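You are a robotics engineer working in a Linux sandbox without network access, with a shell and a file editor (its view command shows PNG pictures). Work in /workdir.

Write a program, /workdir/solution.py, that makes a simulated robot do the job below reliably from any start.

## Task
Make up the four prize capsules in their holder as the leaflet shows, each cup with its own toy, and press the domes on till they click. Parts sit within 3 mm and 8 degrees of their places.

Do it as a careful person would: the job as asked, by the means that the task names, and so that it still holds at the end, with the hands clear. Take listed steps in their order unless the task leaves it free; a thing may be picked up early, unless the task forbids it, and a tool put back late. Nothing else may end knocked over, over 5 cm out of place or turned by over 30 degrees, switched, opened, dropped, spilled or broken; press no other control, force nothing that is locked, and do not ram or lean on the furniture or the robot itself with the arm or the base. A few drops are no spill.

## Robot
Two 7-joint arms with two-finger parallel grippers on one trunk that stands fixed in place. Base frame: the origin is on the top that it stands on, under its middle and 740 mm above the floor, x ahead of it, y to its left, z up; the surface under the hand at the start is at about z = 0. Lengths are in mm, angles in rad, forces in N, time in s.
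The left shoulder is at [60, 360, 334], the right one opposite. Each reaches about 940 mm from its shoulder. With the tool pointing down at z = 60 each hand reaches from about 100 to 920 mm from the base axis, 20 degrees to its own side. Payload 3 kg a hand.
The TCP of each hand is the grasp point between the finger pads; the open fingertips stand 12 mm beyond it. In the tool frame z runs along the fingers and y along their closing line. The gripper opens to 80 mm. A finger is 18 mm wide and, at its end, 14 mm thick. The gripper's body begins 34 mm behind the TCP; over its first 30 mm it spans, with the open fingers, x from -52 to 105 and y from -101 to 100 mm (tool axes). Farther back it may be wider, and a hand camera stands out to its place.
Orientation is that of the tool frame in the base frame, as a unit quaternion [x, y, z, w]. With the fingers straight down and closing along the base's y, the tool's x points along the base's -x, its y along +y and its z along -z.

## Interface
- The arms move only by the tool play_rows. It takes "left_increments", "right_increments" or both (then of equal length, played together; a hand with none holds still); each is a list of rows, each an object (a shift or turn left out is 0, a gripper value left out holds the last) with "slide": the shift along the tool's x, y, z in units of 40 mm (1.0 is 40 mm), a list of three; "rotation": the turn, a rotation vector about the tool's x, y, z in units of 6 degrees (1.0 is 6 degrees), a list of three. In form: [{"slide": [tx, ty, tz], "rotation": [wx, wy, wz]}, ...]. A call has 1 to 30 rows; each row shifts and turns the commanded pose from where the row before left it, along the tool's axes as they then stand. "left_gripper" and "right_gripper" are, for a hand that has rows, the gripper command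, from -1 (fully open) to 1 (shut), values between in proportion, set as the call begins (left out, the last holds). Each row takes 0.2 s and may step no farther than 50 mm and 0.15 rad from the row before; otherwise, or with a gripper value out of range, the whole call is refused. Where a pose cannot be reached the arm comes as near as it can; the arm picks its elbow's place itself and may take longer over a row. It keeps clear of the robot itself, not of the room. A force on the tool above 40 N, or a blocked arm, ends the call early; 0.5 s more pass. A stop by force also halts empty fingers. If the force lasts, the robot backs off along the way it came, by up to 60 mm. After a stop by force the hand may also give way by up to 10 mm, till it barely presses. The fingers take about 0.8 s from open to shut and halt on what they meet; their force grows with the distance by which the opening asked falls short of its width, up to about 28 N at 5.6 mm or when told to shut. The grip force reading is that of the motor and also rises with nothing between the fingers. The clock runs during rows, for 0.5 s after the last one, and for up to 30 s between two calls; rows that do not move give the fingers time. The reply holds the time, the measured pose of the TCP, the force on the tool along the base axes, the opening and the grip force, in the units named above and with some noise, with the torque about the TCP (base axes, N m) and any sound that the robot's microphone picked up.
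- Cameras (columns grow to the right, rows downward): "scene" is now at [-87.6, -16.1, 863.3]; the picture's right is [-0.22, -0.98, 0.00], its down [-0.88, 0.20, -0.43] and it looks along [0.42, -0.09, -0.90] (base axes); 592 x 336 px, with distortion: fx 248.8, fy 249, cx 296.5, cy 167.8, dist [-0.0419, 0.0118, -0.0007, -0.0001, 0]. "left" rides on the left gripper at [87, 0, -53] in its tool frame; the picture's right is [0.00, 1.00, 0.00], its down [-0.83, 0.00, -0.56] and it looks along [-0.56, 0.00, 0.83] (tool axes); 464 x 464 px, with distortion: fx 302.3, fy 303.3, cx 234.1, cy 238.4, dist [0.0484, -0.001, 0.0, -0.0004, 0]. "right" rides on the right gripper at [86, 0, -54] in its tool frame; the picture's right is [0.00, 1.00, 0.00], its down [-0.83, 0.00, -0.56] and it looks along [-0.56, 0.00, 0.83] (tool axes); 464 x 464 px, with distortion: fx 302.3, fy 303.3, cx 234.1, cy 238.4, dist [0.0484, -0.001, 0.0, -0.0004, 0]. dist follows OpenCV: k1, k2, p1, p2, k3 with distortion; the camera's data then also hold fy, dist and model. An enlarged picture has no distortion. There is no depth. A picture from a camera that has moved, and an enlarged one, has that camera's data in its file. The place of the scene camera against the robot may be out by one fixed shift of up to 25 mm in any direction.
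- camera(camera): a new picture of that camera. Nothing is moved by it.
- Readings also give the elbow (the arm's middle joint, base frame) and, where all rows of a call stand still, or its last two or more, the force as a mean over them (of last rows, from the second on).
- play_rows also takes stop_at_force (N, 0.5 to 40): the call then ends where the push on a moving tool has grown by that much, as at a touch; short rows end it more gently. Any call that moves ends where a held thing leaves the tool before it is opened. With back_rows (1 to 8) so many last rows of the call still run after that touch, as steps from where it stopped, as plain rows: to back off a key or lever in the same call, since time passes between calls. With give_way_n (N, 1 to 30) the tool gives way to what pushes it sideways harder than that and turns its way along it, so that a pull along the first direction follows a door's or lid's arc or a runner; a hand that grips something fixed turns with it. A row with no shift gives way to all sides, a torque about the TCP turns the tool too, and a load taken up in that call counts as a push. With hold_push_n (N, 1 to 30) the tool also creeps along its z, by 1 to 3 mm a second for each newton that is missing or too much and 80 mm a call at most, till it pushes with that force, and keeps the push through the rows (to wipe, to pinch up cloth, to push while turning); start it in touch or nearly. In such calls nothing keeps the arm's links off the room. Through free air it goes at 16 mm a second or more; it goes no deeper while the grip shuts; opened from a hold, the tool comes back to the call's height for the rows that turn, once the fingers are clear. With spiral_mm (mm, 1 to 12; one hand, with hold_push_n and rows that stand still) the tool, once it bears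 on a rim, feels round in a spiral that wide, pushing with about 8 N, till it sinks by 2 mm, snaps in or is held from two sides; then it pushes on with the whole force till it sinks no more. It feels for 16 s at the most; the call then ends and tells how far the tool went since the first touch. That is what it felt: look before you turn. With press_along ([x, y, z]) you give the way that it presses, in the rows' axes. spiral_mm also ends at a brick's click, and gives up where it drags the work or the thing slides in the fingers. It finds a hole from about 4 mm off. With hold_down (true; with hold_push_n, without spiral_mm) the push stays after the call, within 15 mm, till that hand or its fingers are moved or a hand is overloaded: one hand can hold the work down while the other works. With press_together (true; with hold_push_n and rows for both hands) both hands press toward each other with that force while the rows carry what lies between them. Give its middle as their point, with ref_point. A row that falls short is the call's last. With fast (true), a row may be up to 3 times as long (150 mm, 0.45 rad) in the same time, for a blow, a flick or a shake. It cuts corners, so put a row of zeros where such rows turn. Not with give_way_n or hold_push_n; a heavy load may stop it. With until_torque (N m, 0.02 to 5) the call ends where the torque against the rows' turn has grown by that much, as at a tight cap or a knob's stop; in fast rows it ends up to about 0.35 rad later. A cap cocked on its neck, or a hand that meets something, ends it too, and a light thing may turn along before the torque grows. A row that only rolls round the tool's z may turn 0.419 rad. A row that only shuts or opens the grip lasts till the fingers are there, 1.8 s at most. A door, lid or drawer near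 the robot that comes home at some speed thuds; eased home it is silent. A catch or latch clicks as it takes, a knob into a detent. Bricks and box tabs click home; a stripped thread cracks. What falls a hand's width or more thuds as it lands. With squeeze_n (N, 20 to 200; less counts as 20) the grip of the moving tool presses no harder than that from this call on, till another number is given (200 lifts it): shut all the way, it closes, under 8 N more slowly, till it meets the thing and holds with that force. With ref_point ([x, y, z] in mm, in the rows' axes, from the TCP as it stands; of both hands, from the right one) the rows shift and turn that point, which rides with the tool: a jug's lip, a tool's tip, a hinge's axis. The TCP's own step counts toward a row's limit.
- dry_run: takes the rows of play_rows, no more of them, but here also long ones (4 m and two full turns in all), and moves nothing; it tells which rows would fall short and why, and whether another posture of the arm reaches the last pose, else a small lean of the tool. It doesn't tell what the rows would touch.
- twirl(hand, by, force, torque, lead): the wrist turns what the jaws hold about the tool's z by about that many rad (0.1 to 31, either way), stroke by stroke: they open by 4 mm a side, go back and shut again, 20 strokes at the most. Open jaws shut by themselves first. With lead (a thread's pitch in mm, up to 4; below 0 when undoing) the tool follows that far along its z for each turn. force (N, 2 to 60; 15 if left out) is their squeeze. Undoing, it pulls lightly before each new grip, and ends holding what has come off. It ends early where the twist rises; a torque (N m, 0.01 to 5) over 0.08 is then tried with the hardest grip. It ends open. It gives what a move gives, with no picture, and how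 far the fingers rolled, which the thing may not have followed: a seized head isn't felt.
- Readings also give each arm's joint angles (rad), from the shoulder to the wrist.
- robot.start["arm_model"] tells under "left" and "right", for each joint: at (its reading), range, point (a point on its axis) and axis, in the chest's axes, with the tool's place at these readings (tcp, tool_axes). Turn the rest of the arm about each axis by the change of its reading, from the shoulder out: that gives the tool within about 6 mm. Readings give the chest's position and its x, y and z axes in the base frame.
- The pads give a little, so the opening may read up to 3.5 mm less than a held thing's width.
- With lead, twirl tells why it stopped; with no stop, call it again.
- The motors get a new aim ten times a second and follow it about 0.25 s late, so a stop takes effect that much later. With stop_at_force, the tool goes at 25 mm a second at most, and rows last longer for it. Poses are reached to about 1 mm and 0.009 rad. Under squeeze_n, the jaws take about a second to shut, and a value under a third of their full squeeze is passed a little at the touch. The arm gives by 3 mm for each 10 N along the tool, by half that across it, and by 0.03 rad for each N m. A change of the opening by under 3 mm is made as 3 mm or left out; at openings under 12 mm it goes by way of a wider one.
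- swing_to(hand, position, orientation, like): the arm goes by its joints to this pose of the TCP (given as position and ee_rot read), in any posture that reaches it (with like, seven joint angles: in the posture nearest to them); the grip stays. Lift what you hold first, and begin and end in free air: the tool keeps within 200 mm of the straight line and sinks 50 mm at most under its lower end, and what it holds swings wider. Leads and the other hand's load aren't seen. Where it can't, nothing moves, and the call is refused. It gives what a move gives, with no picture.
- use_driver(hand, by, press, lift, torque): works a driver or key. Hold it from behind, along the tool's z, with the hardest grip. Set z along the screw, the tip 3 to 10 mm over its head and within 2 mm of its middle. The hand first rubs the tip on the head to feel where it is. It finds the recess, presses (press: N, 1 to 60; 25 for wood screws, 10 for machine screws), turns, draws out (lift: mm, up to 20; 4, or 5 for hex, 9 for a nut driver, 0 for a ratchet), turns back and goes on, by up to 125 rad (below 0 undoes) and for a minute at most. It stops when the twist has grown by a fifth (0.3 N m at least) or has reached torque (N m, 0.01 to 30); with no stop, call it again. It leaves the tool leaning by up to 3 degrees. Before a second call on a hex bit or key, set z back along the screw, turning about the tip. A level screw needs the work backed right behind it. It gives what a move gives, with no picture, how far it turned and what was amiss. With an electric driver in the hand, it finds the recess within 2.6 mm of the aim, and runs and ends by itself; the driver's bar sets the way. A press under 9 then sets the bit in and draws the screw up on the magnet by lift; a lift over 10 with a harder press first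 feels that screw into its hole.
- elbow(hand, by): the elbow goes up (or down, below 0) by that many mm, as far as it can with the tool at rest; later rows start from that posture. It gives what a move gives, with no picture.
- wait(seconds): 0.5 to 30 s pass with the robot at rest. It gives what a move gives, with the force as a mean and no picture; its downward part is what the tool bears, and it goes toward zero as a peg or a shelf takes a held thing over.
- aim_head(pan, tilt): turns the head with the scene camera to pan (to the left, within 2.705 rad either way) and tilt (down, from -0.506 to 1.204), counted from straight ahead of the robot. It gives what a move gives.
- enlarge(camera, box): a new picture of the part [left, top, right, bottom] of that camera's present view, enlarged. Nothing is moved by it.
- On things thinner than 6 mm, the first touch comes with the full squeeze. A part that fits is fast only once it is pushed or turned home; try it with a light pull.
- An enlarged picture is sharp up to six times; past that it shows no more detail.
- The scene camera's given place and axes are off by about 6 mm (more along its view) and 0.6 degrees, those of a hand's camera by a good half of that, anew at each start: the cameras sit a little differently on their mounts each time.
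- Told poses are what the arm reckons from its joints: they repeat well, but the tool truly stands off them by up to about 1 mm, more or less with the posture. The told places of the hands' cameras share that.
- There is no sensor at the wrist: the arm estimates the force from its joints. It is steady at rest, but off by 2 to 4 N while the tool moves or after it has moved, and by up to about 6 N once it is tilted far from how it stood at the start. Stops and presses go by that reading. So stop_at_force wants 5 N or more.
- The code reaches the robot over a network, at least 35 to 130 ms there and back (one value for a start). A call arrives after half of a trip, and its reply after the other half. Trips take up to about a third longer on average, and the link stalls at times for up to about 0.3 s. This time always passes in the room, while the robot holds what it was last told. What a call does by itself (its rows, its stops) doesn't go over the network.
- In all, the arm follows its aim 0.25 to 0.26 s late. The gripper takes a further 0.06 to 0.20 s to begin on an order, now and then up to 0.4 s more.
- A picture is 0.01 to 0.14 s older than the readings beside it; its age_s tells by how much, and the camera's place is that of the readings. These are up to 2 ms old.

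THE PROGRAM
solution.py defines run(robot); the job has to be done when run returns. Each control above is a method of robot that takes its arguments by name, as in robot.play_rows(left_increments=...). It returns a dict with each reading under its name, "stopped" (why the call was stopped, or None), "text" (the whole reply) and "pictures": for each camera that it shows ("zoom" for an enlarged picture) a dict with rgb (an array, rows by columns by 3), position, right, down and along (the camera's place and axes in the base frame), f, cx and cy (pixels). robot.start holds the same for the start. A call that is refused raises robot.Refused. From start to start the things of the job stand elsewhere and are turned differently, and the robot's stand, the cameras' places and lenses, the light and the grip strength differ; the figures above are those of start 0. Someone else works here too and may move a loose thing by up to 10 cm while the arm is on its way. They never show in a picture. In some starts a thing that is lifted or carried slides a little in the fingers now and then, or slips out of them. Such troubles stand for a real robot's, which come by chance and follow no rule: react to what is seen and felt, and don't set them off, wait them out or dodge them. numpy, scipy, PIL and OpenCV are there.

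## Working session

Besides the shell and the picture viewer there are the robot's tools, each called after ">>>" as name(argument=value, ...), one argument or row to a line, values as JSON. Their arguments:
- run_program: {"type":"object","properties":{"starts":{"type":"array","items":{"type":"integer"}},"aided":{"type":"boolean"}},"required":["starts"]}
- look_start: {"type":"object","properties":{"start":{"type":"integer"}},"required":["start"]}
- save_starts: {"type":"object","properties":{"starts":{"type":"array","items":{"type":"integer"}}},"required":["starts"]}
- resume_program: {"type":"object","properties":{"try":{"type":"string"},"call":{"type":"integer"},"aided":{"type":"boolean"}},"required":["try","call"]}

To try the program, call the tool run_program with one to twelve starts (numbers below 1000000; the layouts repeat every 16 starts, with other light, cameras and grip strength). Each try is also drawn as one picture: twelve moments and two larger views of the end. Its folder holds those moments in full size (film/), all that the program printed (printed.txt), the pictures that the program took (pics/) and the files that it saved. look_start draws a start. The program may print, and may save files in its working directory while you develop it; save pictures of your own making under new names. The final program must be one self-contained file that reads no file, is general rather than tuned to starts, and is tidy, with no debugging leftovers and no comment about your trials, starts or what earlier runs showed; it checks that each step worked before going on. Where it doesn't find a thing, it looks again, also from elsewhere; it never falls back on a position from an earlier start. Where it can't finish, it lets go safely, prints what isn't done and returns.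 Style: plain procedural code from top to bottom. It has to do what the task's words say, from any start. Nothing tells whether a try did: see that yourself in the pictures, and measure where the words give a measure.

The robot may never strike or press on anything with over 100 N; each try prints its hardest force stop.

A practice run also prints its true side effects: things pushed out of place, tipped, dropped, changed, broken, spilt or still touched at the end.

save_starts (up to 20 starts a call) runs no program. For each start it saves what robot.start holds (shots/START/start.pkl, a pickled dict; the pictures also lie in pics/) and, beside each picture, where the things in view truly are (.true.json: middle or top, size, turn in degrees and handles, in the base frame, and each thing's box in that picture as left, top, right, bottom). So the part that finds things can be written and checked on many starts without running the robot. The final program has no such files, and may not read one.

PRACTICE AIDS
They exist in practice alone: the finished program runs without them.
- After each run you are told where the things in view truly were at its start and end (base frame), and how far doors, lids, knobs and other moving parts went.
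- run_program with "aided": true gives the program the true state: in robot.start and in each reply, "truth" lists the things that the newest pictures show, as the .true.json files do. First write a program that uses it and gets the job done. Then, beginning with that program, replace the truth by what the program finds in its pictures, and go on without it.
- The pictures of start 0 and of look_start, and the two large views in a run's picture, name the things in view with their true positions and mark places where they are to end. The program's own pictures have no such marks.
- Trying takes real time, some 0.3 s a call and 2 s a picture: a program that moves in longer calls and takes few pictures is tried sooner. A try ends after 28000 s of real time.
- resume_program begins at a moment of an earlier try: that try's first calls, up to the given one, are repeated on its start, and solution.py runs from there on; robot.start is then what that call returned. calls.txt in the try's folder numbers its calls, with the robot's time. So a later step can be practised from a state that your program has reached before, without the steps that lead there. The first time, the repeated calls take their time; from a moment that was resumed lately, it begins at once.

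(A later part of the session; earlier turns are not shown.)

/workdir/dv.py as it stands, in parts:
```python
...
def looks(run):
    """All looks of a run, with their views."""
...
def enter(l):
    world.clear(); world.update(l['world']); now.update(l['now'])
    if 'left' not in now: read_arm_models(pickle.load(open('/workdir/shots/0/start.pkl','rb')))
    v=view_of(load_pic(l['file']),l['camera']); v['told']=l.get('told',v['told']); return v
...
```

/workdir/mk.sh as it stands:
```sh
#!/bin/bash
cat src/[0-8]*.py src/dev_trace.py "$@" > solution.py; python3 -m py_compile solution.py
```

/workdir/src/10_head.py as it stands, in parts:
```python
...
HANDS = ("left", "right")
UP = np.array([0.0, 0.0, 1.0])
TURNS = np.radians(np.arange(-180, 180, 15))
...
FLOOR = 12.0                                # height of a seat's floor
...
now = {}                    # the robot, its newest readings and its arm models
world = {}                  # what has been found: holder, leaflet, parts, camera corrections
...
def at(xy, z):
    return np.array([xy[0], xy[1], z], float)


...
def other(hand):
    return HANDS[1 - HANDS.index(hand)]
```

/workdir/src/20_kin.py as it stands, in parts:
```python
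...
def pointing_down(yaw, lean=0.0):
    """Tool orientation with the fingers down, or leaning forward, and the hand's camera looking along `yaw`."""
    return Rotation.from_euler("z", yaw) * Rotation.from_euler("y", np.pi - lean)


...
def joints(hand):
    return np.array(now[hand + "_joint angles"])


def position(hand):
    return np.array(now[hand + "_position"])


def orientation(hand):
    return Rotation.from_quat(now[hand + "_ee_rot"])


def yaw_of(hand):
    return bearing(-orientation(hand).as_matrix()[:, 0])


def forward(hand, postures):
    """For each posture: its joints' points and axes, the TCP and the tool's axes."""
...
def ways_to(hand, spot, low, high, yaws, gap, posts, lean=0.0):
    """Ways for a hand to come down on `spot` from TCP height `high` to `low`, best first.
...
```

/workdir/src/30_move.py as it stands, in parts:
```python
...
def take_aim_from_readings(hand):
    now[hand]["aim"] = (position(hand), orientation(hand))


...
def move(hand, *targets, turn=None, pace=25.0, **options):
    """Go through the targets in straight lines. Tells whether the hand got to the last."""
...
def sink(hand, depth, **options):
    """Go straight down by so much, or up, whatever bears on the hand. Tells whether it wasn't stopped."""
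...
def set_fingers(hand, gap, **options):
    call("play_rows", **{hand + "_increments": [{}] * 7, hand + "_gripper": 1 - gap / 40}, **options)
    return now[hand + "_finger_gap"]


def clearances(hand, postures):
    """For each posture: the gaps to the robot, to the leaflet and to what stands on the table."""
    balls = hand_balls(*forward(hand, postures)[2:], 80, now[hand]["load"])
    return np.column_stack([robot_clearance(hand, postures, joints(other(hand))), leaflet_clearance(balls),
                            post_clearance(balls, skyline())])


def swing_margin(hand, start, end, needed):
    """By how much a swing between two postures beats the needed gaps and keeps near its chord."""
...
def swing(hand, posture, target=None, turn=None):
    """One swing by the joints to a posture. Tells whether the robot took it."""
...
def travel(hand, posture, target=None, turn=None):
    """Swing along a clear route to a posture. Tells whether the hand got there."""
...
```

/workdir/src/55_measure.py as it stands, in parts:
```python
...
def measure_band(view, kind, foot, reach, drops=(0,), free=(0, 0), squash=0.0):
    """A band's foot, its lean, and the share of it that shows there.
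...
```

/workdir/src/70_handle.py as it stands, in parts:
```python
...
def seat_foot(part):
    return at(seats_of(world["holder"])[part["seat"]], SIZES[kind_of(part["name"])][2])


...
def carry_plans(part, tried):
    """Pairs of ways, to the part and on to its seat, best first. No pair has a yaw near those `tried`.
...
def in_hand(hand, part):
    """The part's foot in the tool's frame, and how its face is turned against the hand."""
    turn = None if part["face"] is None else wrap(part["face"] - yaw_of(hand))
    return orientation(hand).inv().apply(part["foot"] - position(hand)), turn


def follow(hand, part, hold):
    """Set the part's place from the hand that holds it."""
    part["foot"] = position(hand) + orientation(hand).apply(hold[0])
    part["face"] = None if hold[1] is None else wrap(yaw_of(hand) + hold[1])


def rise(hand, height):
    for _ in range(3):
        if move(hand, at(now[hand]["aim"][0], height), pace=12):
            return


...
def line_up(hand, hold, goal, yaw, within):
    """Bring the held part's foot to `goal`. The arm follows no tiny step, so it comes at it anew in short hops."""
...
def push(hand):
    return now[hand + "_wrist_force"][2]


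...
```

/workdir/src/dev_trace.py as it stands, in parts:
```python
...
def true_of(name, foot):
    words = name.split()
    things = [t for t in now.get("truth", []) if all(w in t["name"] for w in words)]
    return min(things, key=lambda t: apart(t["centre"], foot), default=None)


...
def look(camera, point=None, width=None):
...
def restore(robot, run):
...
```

View /workdir/start0/pics/000_scene.png

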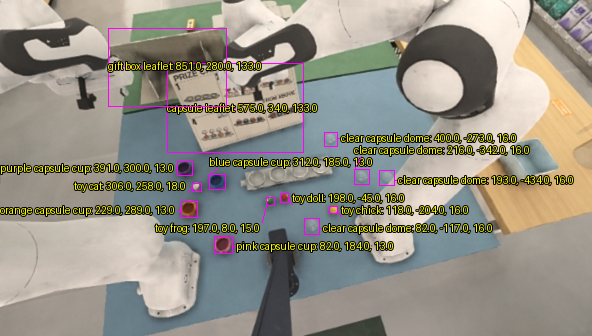

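```bash
cd /workdir && ./mk.sh && ls runs && ls runs/026*/ runs/026*/film && cat runs/026*/printed.txt | head -20; cat shots/0/pics/000_scene.true.json | head -c 3500
```

```text
002_start14
003_start14
004_start14
005_start14
006_start14
007_start14
008_start14
009_start0
010_start0
011_start0
011_start1
011_start2
011_start3
011_start4
011_start5
011_start6
011_start7
012_start0
013_start0
014_start0
015_start0
016_start0
017_start0
018_start0
019_start0
020_start0
021_start2
022_start2
023_start2
024_start0
025_start0
026_start0
027_start1
027_start14
027_start3
027_start5
028_start14
029_start14
030_start14
031_start14
runs/026_start0/:
calls.txt
film
film.png
looks.pkl
pics
printed.txt
solution.py
trace.txt

runs/026_start0/film:
00_0s.png
01_18s.png
02_44s.png
03_82s.png
04_106s.png
05_132s.png
06_169s.png
07_215s.png
08_270s.png
09_371s.png
10_460s.png
11_549s.png
{"time_s": 0.0, "things": [{"name": "pink capsule cup", "centre": [82.0, 184.0, 13.0], "size": [52.0, 52.0, 26.0], "yaw": 34.0, "tilt": 0, "foot_top_z": [0.0, 26.0], "box": [214, 236, 232, 253]}, {"name": "toy doll", "centre": [198.0, -45.0, 16.0], "size": [26.0, 26.0, 31.0], "yaw": 23.0, "tilt": 0, "foot_top_z": [0.0, 31.0], "box": [280, 193, 288, 202]}, {"name": "blue capsule cup", "centre": [312.0, 185.0, 13.0], "size": [52.0, 52.0, 26.0], "yaw": 163.0, "tilt": 0, "foot_top_z": [0.0, 26.0], "box": [209, 174, 225, 189]}, {"name": "toy cat", "centre": [306.0, 258.0, 18.0], "size": [24.0, 24.0, 35.0], "yaw": 11.0, "tilt": 0, "foot_top_z": [0.0, 35.0], "box": [192, 183, 201, 191]}, {"name": "orange capsule cup", "centre": [229.0, 289.0, 13.0], "size": [52.0, 52.0, 26.0], "yaw": -108.0, "tilt": 0, "foot_top_z": [0.0, 26.0], "box": [181, 201, 197, 217]}, {"name": "toy chick", "centre": [118.0, -204.0, 16.0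], "size": [26.0, 26.0, 32.0], "yaw": 118.0, "tilt": 0, "foot_top_z": [0.0, 32.0], "box": [329, 206, 337, 213]}, {"name": "purple capsule cup", "centre": [391.0, 300.0, 13.0], "size": [52.0, 52.0, 26.0], "yaw": -136.0, "tilt": 0, "foot_top_z": [0.0, 26.0], "box": [177, 161, 192, 175]}, {"name": "toy frog", "centre": [197.0, 8.0, 15.0], "size": [26.0, 26.0, 29.0], "yaw": 126.0, "tilt": 0, "foot_top_z": [0.0, 29.0], "box": [266, 197, 274, 205]}, {"name": "clear capsule dome", "centre": [216.0, -342.0, 16.0], "size": [53.0, 53.0, 32.0], "yaw": 37.0, "tilt": 0, "foot_top_z": [0.0, 32.0], "box": [354, 169, 369, 184]}, {"name": "clear capsule dome", "centre": [400.0, -273.0, 16.0], "size": [53.0, 53.0, 32.0], "yaw": 149.0, "tilt": 0, "foot_top_z": [0.0, 32.0], "box": [324, 132, 337, 146]}, {"name": "clear capsule dome", "centre": [82.0, -117.0, 16.0], "size": [53.0, 53.0, 32.0], "yaw": 34.0, "tilt": 0, "foot_top_z": [0.0, 32.0], "box": [304, 218, 319, 234]}, {"name": "clear capsule dome", "centre": [193.0, -434.0, 16.0], "size": [53.0, 53.0, 32.0], "yaw": -82.0, "tilt": 0, "foot_top_z": [0.0, 32.0], "box": [379, 170, 394, 185]}, {"name": "capsule leaflet", "centre": [575.0, 34.0, 133.0], "size": [420.0, 193.0, 265.0], "yaw": -83.0, "tilt": 0, "foot_top_z": [0.0, 265.0], "box": [167, 63, 303, 152]}, {"name": "gift box leaflet", "centre": [851.0, 280.0, 133.0], "size": [420.0, 193.0, 265.0], "yaw": 90.0, "tilt": 0, "foot_top_z": [0.0, 265.0], "box": [108, 28, 226, 106]}]}
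```

```bash
cd /workdir && for s in 3 5 14; do echo "## $s"; grep -n -B6 -A3 "refused" runs/027_start$s/trace.txt | cut -c1-260 | head -40; done; grep -h -c refused runs/0*/trace.txt | tr '\n' ' '
```

```text
## 3
247-[343] face chick [ 281.6  -512.51    0.  ] 42.7 True | err [-0.4  -0.51  0.  ] tilt 0 yaw err -0.3
248-[350] face chick [ 281.41 -512.82    0.  ] 42.8 True | err [-0.59 -0.82  0.  ] tilt 0 yaw err -0.2
249-[353] gripped 18.0 [-0.7  -0.19 -0.1 ]
250-[354] route 4 [12. 30.  5.]
251-[356] swing right [ 260. -429.  101.] [ 1.29  0.74 -1.73  2.99  1.26  1.39  0.8 ] [ 1.3   0.74 -1.73  2.99  1.26  1.4   0.8 ] None
252-[358] swing right [ 240. -346.  113.] [ 1.    0.14 -1.53  2.94  0.84  1.3   0.73] [ 1.01  0.15 -1.53  2.94  0.85  1.32  0.72] None
253:[358] refused it found no way there; nothing moved
254-[358] LOST chick [ 234.55 -316.21   96.75] 41.7 (False, None, 18.0) | err [-3.45 13.79 15.75] tilt 62 yaw err -38.3
255-[361] LOST chick [ 234.55 -316.21   96.75] 41.7 0 | err [ 16.55  29.79 106.75] tilt 107 yaw err 5.7
256-[361] route 1 [12. 30. 15.]
## 5
243-[348] swing right [ 279. -419.   81.] [-1.08  0.22  1.02  2.77  2.5  -0.31  0.96] [-1.02  0.21  0.95  2.76  2.54 -0.31  0.92] None
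244-[348] sight chick 0.94 [-0.02 -0.03]
245-[348] face chick [ 279.68 -419.08    0.  ] -23.8 True | err [-0.32  0.92  0.  ] tilt 0 yaw err 0.2
246-[354] face chick [ 279.45 -419.12    0.  ] -23.5 True | err [-0.55  0.88  0.  ] tilt 0 yaw err 0.5
247-[357] gripped 18.0 [-0.08  0.18  0.1 ]
248-[359] route 1 [12. 30.  6.]
249:[359] refused it found no way there; nothing moved
250-[359] LOST chick [ 279.83 -418.98   46.3 ] -23.4 (False, None, 18.0) | err [-0.17  1.02  0.3 ] tilt 0 yaw err 0.6
251-[362] LOST chick [ 279.83 -418.98   46.3 ] -23.4 0 | err [-0.17  1.02 46.3 ] tilt 0 yaw err 0.6
252-[362] route 2 [12. 30. 15.]
--
264-[378] swing right [ 280. -419.   81.] [-1.08  0.22  1.02  2.77  2.5  -0.31  0.96] [-1.09  0.22  1.02  2.77  2.5  -0.31  0.96] None
265-[378] sight chick 0.95 [-0.21  0.73]
266-[378] face chick [ 279.56 -418.92    0.  ] -24.1 True | err [-0.44  1.08  0.  ] tilt 0 yaw err -0.1
267-[385] face chick [ 279.46 -419.06    0.  ] -23.5 True | err [-0.54  0.94  0.  ] tilt 0 yaw err 0.5
268-[388] gripped 18.0 [ 0.44 -0.08  0.  ]
269-[390] route 1 [12. 30.  6.]
270:[390] refused it found no way there; nothing moved
271-[390] LOST chick [ 279.11 -418.58   46.1 ] -23.5 (False, None, 18.0) | err [0.11 0.42 0.1 ] tilt 0 yaw err 0.5
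272-[392] LOST chick [ 279.11 -418.58   46.1 ] -23.5 0 | err [13.11 34.42 51.1 ] tilt 107 yaw err 171.5
273-[392] route 2 [12. 30. 15.]
## 14
434-[582] swing right [ 272. -462.   60.] [-0.87  0.26  0.62  2.73  2.5  -0.25  0.36] [-0.88  0.26  0.63  2.73  2.48 -0.25  0.38] None
435-[582] sight dome 0.9 [ 1.18 -5.93]
436-[582] band dome [ 273.58 -468.6    -0.  ] None 0.66 | err [-1.42 -1.6  -0.  ] tilt 0
437-[588] band dome [ 273.35 -467.6    -0.63] None 0.97 | err [-1.65 -0.6  -0.63] tilt 0
438-[591] gripped 46.6 [ 0.32  0.6  -0.2 ]
439-[593] route 1 [12. 30.  6.]
440:[593] refused it found no way there; nothing moved
441-[593] LOST dome [ 273.25 -468.13   45.87] None (False, None, 46.6) | err [-1.75 -0.13 -0.13] tilt 0
442-[595] LOST dome [ 273.25 -468.13   45.87] None 0 | err [-4.75 -6.13 45.87] tilt 0
0 0 0 0 9 0 27 0 29 36 0 0 0 0 1 0 1 1 2 0 0 0 0 
```

```bash
cd /workdir && head -c 1200 runs/027_start3/calls.txt; echo; grep -n -i "refus" runs/027_start*/calls.txt | cut -c1-700 | head; python3 - <<'E'
import pickle
s=pickle.load(open('shots/0/start.pkl','rb'))
print(s['arm_model']['right']['range'])
print(s['text'][:1500])
E
```

```text
1 3.4 s play_rows
2 5.4 s play_rows
3 8.5 s swing_to
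4 10.9 s swing_to
5 12.1 s aim_head
6 12.2 s camera
7 12.3 s enlarge
8 12.4 s enlarge
9 12.5 s enlarge
10 12.6 s enlarge
11 12.8 s enlarge
12 12.9 s enlarge
13 13.0 s enlarge
14 13.5 s enlarge
15 18.2 s swing_to
16 18.3 s enlarge
17 20.2 s play_rows
18 22.6 s swing_to
19 22.7 s enlarge
20 25.2 s swing_to
21 25.3 s enlarge
22 27.8 s swing_to
23 27.9 s enlarge
24 30.7 s swing_to
25 32.8 s swing_to
26 35.0 s swing_to
27 35.1 s enlarge
28 37.0 s play_rows
29 39.5 s swing_to
30 39.6 s enlarge
31 42.0 s swing_to
32 42.1 s enlarge
33 44.6 s swing_to
34 44.7 s enlarge
35 49.0 s swing_to
36 51.2 s swing_to
37 53.2 s swing_to
38 53.3 s enlarge
39 56.3 s swing_to
40 58.9 s swing_to
41 61.0 s swing_to
42 63.7 s swing_to
43 63.8 s enlarge
44 68.1 s swing_to
45 68.2 s enlarge
46 71.9 s swing_to
47 74.7 s swing_to
48 74.8 s enlarge
49 79.1 s swing_to
50 83.5 s swing_to
51 83.7 s enlarge
52 89.0 s swing_to
53 95.8 s swing_to
54 95.8 s enlarge
55 100.5 s swing_to
56 102.8 s swing_to
57 103.0 s enlarge
58 106.5 s swing_to
59 109.2 s swing_to
60 112.3 s swing_to
61 112.4 s enlarge
62 115.9 s swing_to
63 118.8 s swing_to
64 121.6 s swing_to
65 123.7
[[-2.86234, 2.86234], [-1.72788, 1.72788], [-2.86234, 2.86234], [0.10472, 3.03687], [-2.86234, 2.86234], [-0.57596, 3.12414], [-3.64774, 2.07694]]
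t: 0.0
left_position: [523.5, 408.3, 303.7]
left_ee_rot: [-0.002, 1.0, 0.0, 0.0]
left_wrist_force: [0.0, 0.0, 0.0]
left_ft_torque: [0.0, 0.0, 0.0]
left_finger_gap: 79.9
left_grasp_force: 0.0
left_joint angles: [-0.113, -0.209, 0.009, 2.384, 0.003, 0.967, -0.103]
left_elbow: [75.0, 361.1, 660.1]
right_position: [484.4, -25.4, 261.9]
right_ee_rot: [0.0, 1.0, 0.0, 0.0]
right_wrist_force: [0.0, 0.0, 0.0]
right_ft_torque: [0.0, 0.0, 0.0]
right_finger_gap: 79.9
right_grasp_force: 0.1
right_joint angles: [0.59, 0.059, 0.077, 2.185, -0.005, 0.897, 0.672]
right_elbow: [140.0, -298.0, 645.0]
chest position: [-0.1, 0.1, 334.0]
chest axes: [[1.0, 0.0004, 0.0], [-0.0004, 1.0, 0.0], [0.0, 0.0, 1.0]]
head pan, tilt: [-0.218, 1.131]
```

```bash
cd /workdir && cat > t_ref.py <<'E'
from dv import *
def trace(*a): pass
import dv; dv.trace=trace
for run,t in (("runs/027_start5",354),("runs/027_start14",588),("runs/027_start3",350)):
    L=looks(run); l=[l for l in L if abs(l['now']['t']-t)<1.5][-1]; enter(l); part=l['part']
    hand=l['camera']; q=joints(hand); print(run,hand,q,part, joints(other(hand)))
    plans=carry_plans(part,[])
    for pick,drop in plans[:40]:
        if np.abs(pick['posture']-q).max()<0.35:
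            print(pick['posture'],drop['posture'],drop['target'],drop['own'])
            Q=np.linspace(pick['posture'],drop['posture'],11)
            _,_,tcp,tool=forward(hand,Q)
            print(np.column_stack([tcp,np.degrees(np.arccos(-tool[:,2,2])),np.linalg.norm(tcp-np.linspace(tcp[0],tcp[-1],11),axis=1),clearances(hand,Q),Q[:,3],Q[:,5]]))
            break
E
python3 t_ref.py
```

```text
runs/027_start5 right [-0.35  0.28  0.37  2.81  2.2  -0.13  1.36] {'name': 'chick', 'seat': 2, 'foot': array([ 279.68, -419.08,    0.  ]), 'face': np.float64(-0.41508297268932726)} [ 1.3  -0.26 -1.75  1.8  -0.    1.29  0.  ]
runs/027_start14 right [-0.38  0.37  0.15  2.72  2.35 -0.08  0.56] {'name': 'dome', 'seat': 3, 'foot': array([ 273.58, -468.6 ,   -0.  ]), 'face': None} [ 0.38 -0.25 -0.83  2.02  0.    1.29  0.  ]
runs/027_start3 right [ 1.36  1.29 -1.22  2.93  1.85  1.22  0.83] {'name': 'chick', 'seat': 2, 'foot': array([ 281.6 , -512.51,    0.  ]), 'face': np.float64(0.7446874041898663)} [ 1.31 -0.25 -1.75  1.8  -0.    1.29 -0.  ]
[ 1.46  1.37 -1.41  2.98  1.7   1.34  0.88] [ 0.6  -0.03 -0.    2.92  0.    0.26  0.59] [ 340.07 -170.08   96.  ] 114.75770330047763
[[ 281.6  -512.51   81.      0.      0.     24.15  203.03   33.      2.98    1.34]
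 [ 220.52 -502.52   48.02   15.5    79.1    25.9   205.2    -8.      2.97    1.24]
 [ 173.68 -483.09   28.47   29.    137.54   -6.63  234.44  -14.4     2.97    1.13]
 [ 144.58 -459.31   16.65   39.53  176.3   -28.05  243.88  -31.      2.96    1.02]
 [ 134.15 -432.93    7.8    46.15  196.86  -39.06  205.34  -31.      2.95    0.91]
 [ 141.73 -402.93   -0.01   48.17  200.57  -44.64  196.63  -31.      2.95    0.8 ]
 [ 165.67 -367.28   -5.08   45.4   188.34  -34.32  187.18  -31.      2.94    0.69]
 [ 203.07 -324.68   -2.78   38.27  160.78    2.61  181.37  -31.      2.93    0.59]
 [ 249.27 -275.76   12.58   27.62  118.77   55.63  183.4   -22.46    2.93    0.48]
 [ 297.64 -223.04   45.29   14.52   64.12  105.98  181.83   -8.      2.92    0.37]
 [ 340.07 -170.08   96.      0.      0.    114.76  187.36   33.      2.92    0.26]]
```

```bash
cd /workdir && cat > t_ref.py <<'E'
from dv import *
def trace(*a): pass
import dv; dv.trace=trace
for run,t0,t in (("runs/027_start5",348,359),("runs/027_start14",582,593)):
    L=looks(run); l=[l for l in L if abs(l['now']['t']-t0)<1.5][-1]; enter(l); part=l['part']
    hand=l['camera']; q=joints(hand); 
    l2=[l for l in L if l['now']['t']>t][0]
    q2=np.array(l2['now'][hand+'_joint angles']); print(run,hand,q,q2, joints(other(hand)))
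    plans=carry_plans(part,[])
    for pick,drop in plans[:1]:
            print(pick['posture'],drop['posture'],drop['target'],drop['own'])
            Q=np.linspace(q2,drop['posture'],11)
            _,_,tcp,tool=forward(hand,Q)
            print(np.column_stack([tcp,np.degrees(np.arccos(-tool[:,2,2])),np.linalg.norm(tcp-np.linspace(tcp[0],tcp[-1],11),axis=1),clearances(hand,Q),Q[:,3],Q[:,5]]))
E
python3 t_ref.py; grep -B12 -m1 refused runs/027_start5/trace.txt | cut -c1-200;  grep -A14 -m1 refused runs/027_start14/trace.txt | cut -c1-200
```

```text
runs/027_start5 right [-1.02  0.21  0.95  2.76  2.54 -0.31  0.92] [-1.14  0.24  1.09  2.78  2.43 -0.33  1.04] [ 1.3  -0.26 -1.75  1.8  -0.    1.29  0.  ]
[-1.08  0.22  1.02  2.77  2.5  -0.31  0.96] [-0.85 -0.54  1.51  2.94  1.2   0.58 -0.48] [ 340.1  -269.53   96.  ] 34.24622596523119
[[ 280.27 -419.31   81.2      nan    0.     49.4   154.21   32.72    2.78   -0.33]
 [ 311.81 -419.62   86.31    6.8    30.     50.64  136.56   35.06    2.8    -0.23]
 [ 341.19 -411.79   93.89   12.35   54.72   53.98  130.18   39.46    2.81   -0.14]
 [ 366.04 -396.54  102.23   16.46   73.25   58.88  126.51   43.74    2.83   -0.05]
 [ 384.45 -375.5   109.7    19.     84.9    64.79  110.47   47.46    2.85    0.04]
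 [ 395.16 -350.95  114.91   19.89   89.19   62.95  104.83   50.26    2.86    0.13]
 [ 397.65 -325.63  116.94   19.08   85.88   56.81  108.08   51.91    2.88    0.22]
 [ 392.18 -302.41  115.45   16.59   74.97   50.85  120.43   52.18    2.89    0.31]
 [ 379.7  -283.98  110.75   12.5    56.69   45.1   139.98   50.88    2.91    0.4 ]
 [ 361.71 -272.54  103.77    6.92   31.49   39.56  163.82   47.44    2.93    0.49]
 [ 340.1  -269.58   96.       nan    0.     34.25  174.2    33.      2.94    0.58]]
runs/027_start14 right [-0.88  0.26  0.63  2.73  2.48 -0.25  0.38] [-0.93  0.27  0.67  2.73  2.44 -0.26  0.4 ] [ 0.38 -0.25 -0.83  2.02  0.    1.29  0.  ]
[-0.89  0.26  0.62  2.72  2.5  -0.25  0.33] [ 0.64  0.02 -0.    2.88  0.    0.25  1.43] [ 340.31 -149.76   89.5 ] 126.43292505344965
[[ 273.43 -468.18   59.52    0.25    0.     83.46  222.62   11.46    2.73   -0.26]
 [ 303.54 -475.12   59.12    4.38   45.43   92.98  226.1     8.23    2.74   -0.21]
 [ 339.08 -467.9    61.79    7.87   82.25  107.55  221.92    8.75    2.76   -0.16]
 [ 374.08 -445.76   66.32   10.3   108.82  122.37  193.94   11.82    2.77   -0.11]
 [ 403.02 -410.31   71.63   11.68  124.11  136.52  145.85   16.35    2.79   -0.06]
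 [ 421.63 -365.03   76.87   12.    127.74  141.97   94.47   21.45    2.8    -0.01]
 [ 427.45 -314.59   81.42   11.3   119.96  142.75   84.38   26.49    2.82    0.04]
 [ 420.08 -263.98   84.94    9.67  101.67  138.63   56.27   31.07    2.83    0.1 ]
 [ 400.98 -217.69   87.35    7.17   74.29  134.55   54.62   35.04    2.85    0.15]
 [ 373.12 -179.06   88.78    3.91   39.68  130.49   92.17   31.17    2.86    0.2 ]
 [ 340.28 -149.83   89.5      nan    0.    126.43  136.06   18.85    2.88    0.25]]
[340] route 2 [12. 30. 15.]
[343] swing right [ 420. -521.  251.] [-0.16 -0.48 -0.41  2.87  1.24  0.52  0.28] [-0.16 -0.48 -0.41  2.87  1.25  0.52  0.27] None
[346] swing right [ 280. -420.   81.] [-1.08  0.22  1.01  2.77  2.5  -0.31  0.54] [-1.04  0.21  0.97  2.77  2.52 -0.31  0.53] None
[346] sight chick 0.94 [-0.88  0.97]
[346] face chick [ 279.46 -418.95    0.  ] -23.9 True | err [-0.54  1.05  0.  ] tilt 0 yaw err 0.1
[346] route 1 [12. 30. 15.]
[348] swing right [ 279. -419.   81.] [-1.08  0.22  1.02  2.77  2.5  -0.31  0.96] [-1.02  0.21  0.95  2.76  2.54 -0.31  0.92] None
[348] sight chick 0.94 [-0.02 -0.03]
[348] face chick [ 279.68 -419.08    0.  ] -23.8 True | err [-0.32  0.92  0.  ] tilt 0 yaw err 0.2
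[354] face chick [ 279.45 -419.12    0.  ] -23.5 True | err [-0.55  0.88  0.  ] tilt 0 yaw err 0.5
[357] gripped 18.0 [-0.08  0.18  0.1 ]
[359] route 1 [12. 30.  6.]
[359] refused it found no way there; nothing moved
[593] refused it found no way there; nothing moved
[593] LOST dome [ 273.25 -468.13   45.87] None (False, None, 46.6) | err [-1.75 -0.13 -0.13] tilt 0
[595] LOST dome [ 273.25 -468.13   45.87] None 0 | err [-4.75 -6.13 45.87] tilt 0/workdir/t_ref.py:14: RuntimeWarning: invalid value encountered in arccos
  print(np.column_stack([tcp,np.degrees(np.arccos(-tool[:,2,2])),np.linalg.norm(tcp-np.linspace(tcp[0],tcp[-1],11),axis=1),clearances(hand,Q),Q[:,3],Q[:,5]]))
```

```bash
cd /workdir && awk '$2>586 && $2<600' runs/027_start14/calls.txt; awk '$2>352 && $2<364' runs/027_start5/calls.txt; cat > e20.py <<'E'


def run(robot):
    part = restore(robot, "027_start14")
    hand = "right"
    for h in HANDS: take_aim_from_readings(h)
    q0 = joints(hand); q1 = np.array([0.64, 0.02, 0, 2.88, 0, 0.25, 1.43])
    trace(q0, position(hand), now["right_finger_gap"])
    for s in (1, 0.8, 0.6, 0.45, 0.3, 0.15):
        ok = swing(hand, q0 + s * (q1 - q0))
        trace(s, ok)
        if ok: break
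    for s2 in (1, 0.8, 0.6, 0.45, 0.3):
        if s2 > s:
            ok = swing(hand, q0 + s2 * (q1 - q0))
            trace(s2, ok)
            if ok: break
    trace("back", swing(hand, q0))
E
./mk.sh e20.py
```

```text
464 588.0 s play_rows
465 588.0 s enlarge
466 591.4 s play_rows
467 593.0 s play_rows
468 595.1 s play_rows
469 595.2 s enlarge
225 354.2 s play_rows
226 354.3 s enlarge
227 357.2 s play_rows
228 358.8 s play_rows
229 361.6 s play_rows
230 361.7 s enlarge
```

>>> resume_program(
  try="027_start14",
  call=467,
  aided=true,
)

```text
start 14: the program ran to its end; ended at 598 s after 7 calls; force stops 0; side effects: prize dome is still touched; picture: runs/032_start14/film.png
truly, at the start (base frame, mm): pink capsule cup middle [434.0, 398.0, 13.0], turned 24.0 degrees; toy doll middle [253.0, 74.0, 16.0], turned 46.0 degrees; blue capsule cup middle [134.0, 115.0, 13.0], turned -17.0 degrees; toy cat middle [421.0, -197.0, 18.0], turned 151.0 degrees; orange capsule cup middle [69.0, 217.0, 13.0], turned -150.0 degrees; toy chick middle [233.0, -138.0, 16.0], turned -104.0 degrees; purple capsule cup middle [471.0, 305.0, 13.0], turned 128.0 degrees; toy frog middle [183.0, -90.0, 15.0], turned -168.0 degrees; clear capsule dome middle [183.0, -209.0, 16.0], turned 71.0 degrees; clear capsule dome middle [275.0, -467.0, 16.0], turned 178.0 degrees; clear capsule dome middle [434.0, -33.0, 16.0], turned -105.0 degrees; clear capsule dome middle [391.0, -345.0, 16.0], turned -81.0 degrees; capsule leaflet middle [616.0, 8.0, 133.0], turned -101.0 degrees; gift box leaflet middle [901.0, 330.0, 133.0], turned 90.0 degrees
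truly, at the end (base frame, mm): pink capsule cup middle [340.0, 90.0, 25.0], turned 9.0 degrees; toy doll middle [346.0, 87.0, 32.0], turned -93.0 degrees; blue capsule cup middle [340.0, 9.0, 25.0], turned -47.0 degrees; toy cat middle [340.0, 9.0, 34.0], turned -90.0 degrees; orange capsule cup middle [339.0, -70.0, 25.0], turned 150.0 degrees; toy chick middle [339.0, -70.0, 32.0], turned -91.0 degrees; purple capsule cup middle [340.0, -150.0, 25.0], turned 112.0 degrees; toy frog middle [341.0, -150.0, 31.0], turned -90.0 degrees; clear capsule dome middle [340.0, 9.0, 50.0], turned 131.0 degrees; clear capsule dome middle [338.0, -152.0, 90.0], turned -48.0 degrees; clear capsule dome middle [340.0, 90.0, 50.0], turned 14.0 degrees; clear capsule dome middle [339.0, -70.0, 50.0], turned -7.0 degrees; capsule leaflet middle [616.0, 8.0, 133.0], turned -101.0 degrees
```

```bash
cd /workdir && cat runs/032*/trace.txt | cut -c1-250
```

```text
[593] restored 595.1 593.0 put_in {'name': 'dome', 'seat': 3, 'foot': array([ 273.25, -468.13,   45.87]), 'face': None}
[593] [-0.93  0.27  0.67  2.73  2.44 -0.26  0.4 ] [ 273.9 -468.3   59.6] 46.6
[593] refused it found no way there; nothing moved
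[593] 1 False
[593] refused it found no way there; nothing moved
[593] 0.8 False
[593] refused it found no way there; nothing moved
[593] 0.6 False
[593] refused it found no way there; nothing moved
[593] 0.45 False
[595] swing right [ 373. -446.   66.] [-0.46  0.19  0.47  2.78  1.71 -0.11  0.71] [-0.47  0.19  0.48  2.78  1.68 -0.11  0.74] None
[595] 0.3 True
[598] swing right [ 338. -153.   87.] [0.64 0.02 0.   2.88 0.   0.25 1.43] [ 0.43  0.02  0.21  2.88 -0.02  0.26  1.44] None
[598] 1 True
[598] refused it found no way there; nothing moved
[598] back False
```

```bash
cd /workdir && cat > e20.py <<'E'


def run(robot):
    part = restore(robot, "027_start14")
    hand = "right"
    for h in HANDS: take_aim_from_readings(h)
    rng = np.random.default_rng(1); D = []
    now[hand]["load"] = 13.5
    move(hand, position(hand) + 40 * UP)
    pool = []
    while len(pool) < 150:
        spot = np.array([rng.uniform(150, 450), rng.uniform(-520, -60)])
        ways = ways_to(hand, spot, 24, rng.uniform(95, 120), TURNS[::3], 60, [])
        if ways: pool += [ways[i] for i in rng.integers(0, len(ways), 2)] + [ways[0]]
    for phase in (0, 1):
        n = 0
        while n < 90:
            way = pool[rng.integers(len(pool))]; q0 = joints(hand)
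            if swing_margin(hand, q0, way["posture"], np.array([5, 25, 10])) < 0 and n % 10:
                if rng.random() < 0.002: n += 1
                continue
            n += 1
            if swing_margin(hand, q0, way["posture"], np.array([5, 25, 10])) < 0:
                travel(hand, way["posture"]); continue
            ok = swing(hand, way["posture"], way["target"], pointing_down(way["yaw"]))
            D.append((phase, ok, q0, way["posture"], joints(hand), now["stopped"], now["right_finger_gap"]))
            pickle.dump(D, open("swings.pkl", "wb"))
        if phase == 0:
            way = ways_to(hand, np.array([380., -380]), 14, 90, TURNS, 60, [])[0]
            travel(hand, way["posture"], way["target"], pointing_down(way["yaw"]))
            move(hand, at(way["target"], 14), stop_at_force=10); set_fingers(hand, 70); rise(hand, 100); now[hand]["load"] = 0
E
./mk.sh e20.py
```

```text
(no output)
```

>>> resume_program(
  try="027_start14",
  call=467,
  aided=true,
)

```text
start 14: the program ran to its end; ended at 1170 s after 181 calls; force stops 0; side effects: none; picture: runs/033_start14/film.png
truly, at the start (base frame, mm): pink capsule cup middle [434.0, 398.0, 13.0], turned 24.0 degrees; toy doll middle [253.0, 74.0, 16.0], turned 46.0 degrees; blue capsule cup middle [134.0, 115.0, 13.0], turned -17.0 degrees; toy cat middle [421.0, -197.0, 18.0], turned 151.0 degrees; orange capsule cup middle [69.0, 217.0, 13.0], turned -150.0 degrees; toy chick middle [233.0, -138.0, 16.0], turned -104.0 degrees; purple capsule cup middle [471.0, 305.0, 13.0], turned 128.0 degrees; toy frog middle [183.0, -90.0, 15.0], turned -168.0 degrees; clear capsule dome middle [183.0, -209.0, 16.0], turned 71.0 degrees; clear capsule dome middle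 [275.0, -467.0, 16.0], turned 178.0 degrees; clear capsule dome middle [434.0, -33.0, 16.0], turned -105.0 degrees; clear capsule dome middle [391.0, -345.0, 16.0], turned -81.0 degrees; capsule leaflet middle [616.0, 8.0, 133.0], turned -101.0 degrees; gift box leaflet middle [901.0, 330.0, 133.0], turned 90.0 degrees
truly, at the end (base frame, mm): pink capsule cup middle [340.0, 90.0, 25.0], turned 9.0 degrees; toy doll middle [346.0, 87.0, 32.0], turned -93.0 degrees; blue capsule cup middle [340.0, 9.0, 25.0], turned -47.0 degrees; toy cat middle [340.0, 9.0, 34.0], turned -90.0 degrees; orange capsule cup middle [339.0, -70.0, 25.0], turned 150.0 degrees; toy chick middle [339.0, -70.0, 32.0], turned -91.0 degrees; purple capsule cup middle [340.0, -150.0, 25.0], turned 112.0 degrees; toy frog middle [341.0, -150.0, 31.0], turned -90.0 degrees; clear capsule dome middle [340.0, 9.0, 50.0], turned 131.0 degrees; clear capsule dome middle [381.0, -380.0, 16.0], turned 177.0 degrees; clear capsule dome middle [340.0, 90.0, 50.0], turned 14.0 degrees; clear capsule dome middle [339.0, -70.0, 50.0], turned -7.0 degrees; capsule leaflet middle [616.0, 8.0, 133.0], turned -101.0 degrees
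```

```bash
cd /workdir && cat > t_sw.py <<'E'
from dv import *
L=looks("runs/027_start14"); enter(L[-1])
D=pickle.load(open(glob.glob('runs/033*/swings.pkl')[0],'rb'))
print(len(D),[ (p,sum(d[0]==p for d in D),sum(d[0]==p and not d[1] for d in D)) for p in (0,1)])
def feat(q0,q1):
    Q=np.linspace(q0,q1,21); _,_,tcp,tool=forward('right',Q)
    ch=tcp[-1]-tcp[0]; u=np.clip((tcp-tcp[0])@ch/(ch@ch),0,1)
    stray=np.linalg.norm(tcp-tcp[0]-u[:,None]*ch,axis=1).max()
    yaw=np.unwrap(np.arctan2(tool[:,1,0],tool[:,0,0]))
    return np.array([np.linalg.norm(ch),stray,np.degrees(np.arccos(np.clip(-tool[:,2,2],-1,1))).max(),tcp[[0,-1],2].min()-tcp[:,2].min(),tcp[:,2].max(),np.degrees(yaw[-1]-yaw[0]),np.abs(q1-q0).max()])
for d in D:
    if not d[1]: print(d[0],d[5],d[6],feat(d[2],d[3]).round(1),d[2],d[3])
for p in (0,1):
    F=np.array([feat(d[2],d[3]) for d in D if d[1] and d[0]==p]); print(np.abs(F).max(0), np.percentile(np.abs(F),80,axis=0))
E
python3 t_sw.py
```

```text
163 [(0, 76, 31), (1, 87, 1)]
0 None 46.6 [191.6  63.3  15.   31.9 119.  135.1   2.4] [-1.01  0.34  1.78  2.85  2.38 -0.49 -2.44] [ 0.73  0.01 -0.    2.75  0.    0.38 -2.41]
0 None 46.6 [148.6 108.6  22.6   0.  128.3 314.6   3.2] [-0.22  0.27  1.24  2.71  2.48 -0.43  0.04] [-1.88  0.19  2.04  2.97 -0.6   0.31 -3.18]
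0 None 46.6 [111.7  67.7  25.2   1.9 136.4 359.6   3.4] [-0.22  0.27  1.24  2.71  2.48 -0.43  0.04] [-1.03  0.25  1.78  2.82 -0.6   0.44 -3.4 ]
0 None 46.6 [282.9  53.1  22.9   9.3 114.9   0.2   2.7] [-0.39  0.18  1.53  2.78  2.67 -0.4  -1.55] [0.63 0.2  0.   2.48 0.   0.46 0.63]
0 None 46.6 [174.3  55.4  22.1   0.  121.4 180.2   3.3] [-0.39  0.18  1.53  2.78  2.67 -0.4  -1.55] [-0.6   0.22  1.23  2.76 -0.6   0.37 -1.95]
0 None 46.6 [282.8  53.2  22.9   9.3 114.9 225.2   2.7] [-0.39  0.18  1.53  2.78  2.67 -0.4  -1.55] [ 0.63  0.2   0.    2.48  0.    0.46 -3.29]
0 None 46.6 [207.7  39.9  17.   11.9 111.2 -44.8   2.9] [-0.39  0.18  1.53  2.78  2.67 -0.4  -1.55] [ 0.52 -0.    0.    2.8   0.    0.35  1.31]
0 None 46.6 [362.3 122.7  16.3  13.1 113.4 -89.8   2.8] [-0.39  0.18  1.53  2.78  2.67 -0.4  -1.55] [-0.29 -0.06  0.    2.86  0.    0.34  1.28]
0 None 46.6 [ 60.2 100.5  19.5   5.1 120.  -44.9   3.3] [-0.54  0.36  0.94  2.52  2.47 -0.49 -1.38] [ 0.35 -0.1   0.    2.89  0.    0.35  1.92]
0 None 46.6 [262.3  72.9  15.9  13.9 119.  180.    2.7] [-1.08  0.19  1.77  2.81  2.65 -0.42 -2.  ] [-0.29 -0.06  0.    2.86  0.    0.34 -3.43]
0 None 46.6 [178.6  28.2  17.1  11.6 118.5 180.    2.7] [-0.4   0.17  1.55  2.79  2.67 -0.39 -1.55] [ 0.67 -0.05  0.    2.82  0.    0.37 -2.48]
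0 None 46.6 [214.3  96.4  25.1   3.6 130.6   0.    3.2] [-0.15  0.23  1.12  2.67  2.62 -0.42 -2.49] [-1.1   0.26  1.31  2.69 -0.6   0.46 -0.04]
0 None 46.6 [189.1  34.1  21.2   0.  113.  179.9   2.7] [-0.12  0.19  1.1   2.66  2.73 -0.43  1.35] [0.71 0.16 0.   2.61 0.   0.37 0.71]
0 None 46.6 [394.4 106.4  13.7  31.6 112.5 314.9   4.5] [-0.12  0.19  1.1   2.66  2.73 -0.43  1.35] [ 0.97  0.24 -1.25  2.72  0.6   0.41 -3.18]
0 None 46.6 [247.   80.1  19.1   4.4 119.7 359.9   4.4] [-0.12  0.19  1.1   2.66  2.73 -0.43  1.35] [ 0.1  -0.04  0.    2.85  0.    0.33 -3.05]
0 None 46.6 [116.   73.3  32.2   5.7 112.8 179.8   3.9] [-0.12  0.19  1.1   2.66  2.73 -0.43  1.35] [-0.81  0.67  1.42  2.71 -1.2   0.72  1.67]
0 None 46.6 [179.7  91.5  14.7  32.9 109.9 359.9   3.6] [-0.68  0.25  0.85  2.57  2.69 -0.44  0.57] [ 2.13  0.23 -1.48  2.77  0.6   0.42 -3.04]
0 None 46.6 [ 73.9  96.6  30.9  19.5 104.7 404.9   3.9] [-0.68  0.25  0.85  2.57  2.69 -0.44  0.57] [-1.86  0.64  1.5   2.8  -1.2   0.69 -3.2 ]
0 None 46.6 [284.2 135.7  19.7   1.9 125.5 269.7   2.7] [-1.05  0.22  1.02  2.6   2.72 -0.46  0.34] [ 0.83 -0.13  0.    2.96  0.    0.31 -0.74]
0 None 46.6 [145.8  45.6  20.5   0.  117.6  89.7   2.7] [-1.05  0.22  1.02  2.6   2.72 -0.46  0.34] [-0.4   0.05 -0.    2.75  0.    0.34  1.17]
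0 None 46.6 [169.1 122.   20.4   6.6 128.2  90.    2.7] [-1.05  0.22  1.02  2.6   2.72 -0.46  0.34] [ 0.35 -0.1   0.    2.89  0.    0.35  1.92]
0 None 46.6 [179.2  27.7  17.7   9.7 119.1 179.7   2.7] [-0.38  0.15  1.51  2.78  2.73 -0.39 -1.63] [ 0.67 -0.05  0.    2.82  0.    0.37 -2.48]
0 None 46.6 [411.4 142.7  17.8   1.9 111.2 -90.3   2.8] [-0.38  0.15  1.51  2.78  2.73 -0.39 -1.63] [-0.4   0.05 -0.    2.75  0.    0.34  1.17]
0 None 46.6 [158.3  42.5  16.5   0.  111.2 179.7   2.7] [-0.38  0.15  1.51  2.78  2.73 -0.39 -1.63] [ 0.85  0.02 -0.    2.82  0.    0.3  -2.29]
0 None 46.6 [234.5 103.6  24.    1.2 137.8 269.9   2.7] [ 0.55  0.27  0.75  2.49  2.73 -0.48  1.65] [-0.41 -0.    0.93  2.8   0.    0.35 -1.05]
0 None 46.6 [219.1  68.5  22.9   0.  118.1 224.9   2.7] [ 0.55  0.27  0.75  2.49  2.73 -0.48  1.65] [ 0.71  0.16  0.    2.61  0.    0.37 -0.08]
0 None 46.6 [195.8 121.4  19.8   0.  117.6 359.6   3.1] [-0.8   0.23  0.95  2.58  2.72 -0.46  0.51] [ 0.6  -0.01  0.    2.86  0.    0.29 -2.54]
0 None 46.6 [179.7  56.6  20.8   0.  118.6  89.6   2.7] [-0.8   0.23  0.95  2.58  2.72 -0.46  0.51] [-0.4   0.05 -0.    2.75  0.    0.34  1.17]
0 None 46.6 [ 97.  135.8  23.5   0.  133.  404.6   3.7] [-0.8   0.23  0.95  2.58  2.72 -0.46  0.51] [-1.88  0.19  2.04  2.97 -0.6   0.31 -3.18]
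0 None 46.6 [255.2 130.8  20.1   0.  114.8 359.6   2.9] [-0.8   0.23  0.95  2.58  2.72 -0.46  0.51] [ 0.76  0.05 -0.    2.79  0.    0.3  -2.38]
0 None 46.6 [ 72.9  77.2  19.6   0.  118.6 134.6   2.7] [-0.8   0.23  0.95  2.58  2.72 -0.46  0.51] [-0.09 -0.05  0.    2.91  0.    0.28  0.7 ]
1 None 69.7 [ 99.3 100.3  19.8   6.  123.4 360.    3.5] [-1.28  0.21  0.99  2.62  2.71 -0.44  0.1 ] [-0.29 -0.06  0.    2.86  0.    0.34 -3.43]
[322.98  52.49   2.31   2.04 122.28 225.06   4.07] [237.4   30.68   0.75   0.   116.04 180.2    3.02]
[444.71 139.54  35.99  39.3  151.   405.22   4.9 ] [272.43 112.71  21.6    9.96 120.94 270.15   3.36]
```

```bash
cd /workdir
cat > e21.py <<'E'


def run(robot):
    part = restore(robot, "027_start14")
    hand = min(HANDS, key=lambda h: position(h)[2])
    goal = seat_foot(part); hold = in_hand(hand, part); yaw = yaw_of(hand); rng = np.random.default_rng(0); D = []
    R = pointing_down(yaw)
    T = lambda v: R.inv().apply(at(v, 0))[:2]
    toy = lambda: np.array(true_of(world["toys"][part["seat"]], goal)["centre"][:2] + [true_of(world["toys"][part["seat"]], goal)["yaw"]])
    def state():
        d = true_of("dome", goal); c = true_of(world["cups"][part["seat"]], goal)
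        return "z%d" % d["centre"][2] + ("t%d" % d["tilt"] if d["tilt"] else "") + ("ct%d" % c["tilt"] if c["tilt"] else "")

    def see():
        follow(hand, part, hold)
        v = look(hand, (at(goal, 25) + part["foot"] + 15 * UP) / 2, 110)
        cup = measure_band(v, "cup", at(goal, FLOOR), 4, free=(3, 0))[0]
        v = look(hand, part["foot"] + 1.5 * UP, 70)
        dome = orientation(hand).inv().apply(measure_band(v, "dome", part["foot"], 4, free=(3, 0), squash=max(0.01, (51.5 - now[hand + "_finger_gap"]) / 2))[0] - position(hand))
        return cup, dome

    for k in range(16):
        cup, dome = see()
        hold = (dome, None)
        off = rng.normal(0, 0.5, 2) + 0.3 * (goal - cup)[:2]
        line_up(hand, hold, at(cup[:2] + off, 42), yaw, 3)
        t0 = toy()
        sink(hand, 3.2, pace=5)
        low = position(hand) + orientation(hand).apply(dome); t1 = toy(); g = now[hand + "_finger_gap"]
        set_fingers(hand, g + 2.5); t2 = toy(); s2 = state()
        set_fingers(hand, 66); t3 = toy()
        move(hand, at(now[hand]["aim"][0], 86), pace=12)
        m = measure_band(look(hand, goal + 2 * UP, 70), "dome", goal + 2 * UP, 4, free=(3, 0.1))
        set_fingers(hand, 0)
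        move(hand, at(m[0], 81.5), pace=5)
        ev = []
        for step in (1.1, 1.1, 1.1):
            sink(hand, step, pace=5); ev.append("%.1f/%d" % (position(hand)[2], push(hand)) + state())
        t4 = toy()
        move(hand, at(now[hand]["aim"][0], 86), pace=5)
        set_fingers(hand, 66)
        m2 = measure_band(look(hand, goal + 2 * UP, 70), "dome", goal + 2 * UP, 4, free=(3, 0.1))
        if now["clicks"]: trace("clicked")
        move(hand, at(m2[0], 49.5), pace=8)
        set_fingers(hand, 0, squeeze_n=20); t5 = toy()
        part["foot"] = at(position(hand), 36); hold = in_hand(hand, part)
        sink(hand, -3, pace=2)
        move(hand, at(now[hand]["aim"][0], 67.5))
        t6 = toy()
        trace("TRIAL mis", T(low - cup).round(1), "z %.1f" % low[2], g, "toy:", *[(n, (b - a).round().astype(int).tolist()) for n, a, b in (("sink", t0, t1), ("rel", t1, t2), ("open", t2, t3), ("press", t3, t4), ("grip", t4, t5), ("lift", t5, t6)) if np.abs(b - a).max() > 1.5],
              s2, "meas", T(m[0] - cup).round(1), m[0][2].round(1), (57 * m[1][:2]).round(1), round(m[2], 2), " ".join(ev), "after", m2[0][2].round(1), (57 * m2[1][:2]).round(1), "toy at", (t6[:2] - goal[:2]).round())
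        if true_of(world["toys"][part["seat"]], goal)["tilt"] > 10 or true_of(world["cups"][part["seat"]], goal)["centre"][2] > 28: break
E
./mk.sh e21.py
```

```text
(no output)
```

>>> resume_program(
  try="027_start14",
  call=296,
  aided=true,
)

```text
start 14: the program ran to its end; ended at 846 s after 320 calls; force stops 0; side effects: prize dome is still touched; picture: runs/034_start14/film.png
truly, at the start (base frame, mm): pink capsule cup middle [434.0, 398.0, 13.0], turned 24.0 degrees; toy doll middle [253.0, 74.0, 16.0], turned 46.0 degrees; blue capsule cup middle [134.0, 115.0, 13.0], turned -17.0 degrees; toy cat middle [421.0, -197.0, 18.0], turned 151.0 degrees; orange capsule cup middle [69.0, 217.0, 13.0], turned -150.0 degrees; toy chick middle [233.0, -138.0, 16.0], turned -104.0 degrees; purple capsule cup middle [471.0, 305.0, 13.0], turned 128.0 degrees; toy frog middle [183.0, -90.0, 15.0], turned -168.0 degrees; clear capsule dome middle [183.0, -209.0, 16.0], turned 71.0 degrees; clear capsule dome middle [275.0, -467.0, 16.0], turned 178.0 degrees; clear capsule dome middle [434.0, -33.0, 16.0], turned -105.0 degrees; clear capsule dome middle [391.0, -345.0, 16.0], turned -81.0 degrees; capsule leaflet middle [616.0, 8.0, 133.0], turned -101.0 degrees; gift box leaflet middle [901.0, 330.0, 133.0], turned 90.0 degrees
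truly, at the end (base frame, mm): pink capsule cup middle [340.0, 90.0, 25.0], turned 8.0 degrees; toy doll middle [338.0, 92.0, 32.0], turned -93.0 degrees; blue capsule cup middle [340.0, 9.0, 25.0], turned -47.0 degrees; toy cat middle [340.0, 9.0, 34.0], turned -90.0 degrees; orange capsule cup middle [339.0, -70.0, 25.0], turned 150.0 degrees; toy chick middle [339.0, -70.0, 32.0], turned -91.0 degrees; purple capsule cup middle [340.0, -150.0, 25.0], turned 112.0 degrees; toy frog middle [341.0, -150.0, 31.0], turned -90.0 degrees; clear capsule dome middle [183.0, -209.0, 16.0], turned 71.0 degrees; clear capsule dome middle [275.0, -467.0, 16.0], turned 178.0 degrees; clear capsule dome middle [340.0, 90.0, 69.0], turned 12.0 degrees; clear capsule dome middle [391.0, -345.0, 16.0], turned -81.0 degrees; capsule leaflet middle [616.0, 8.0, 133.0], turned -101.0 degrees
```

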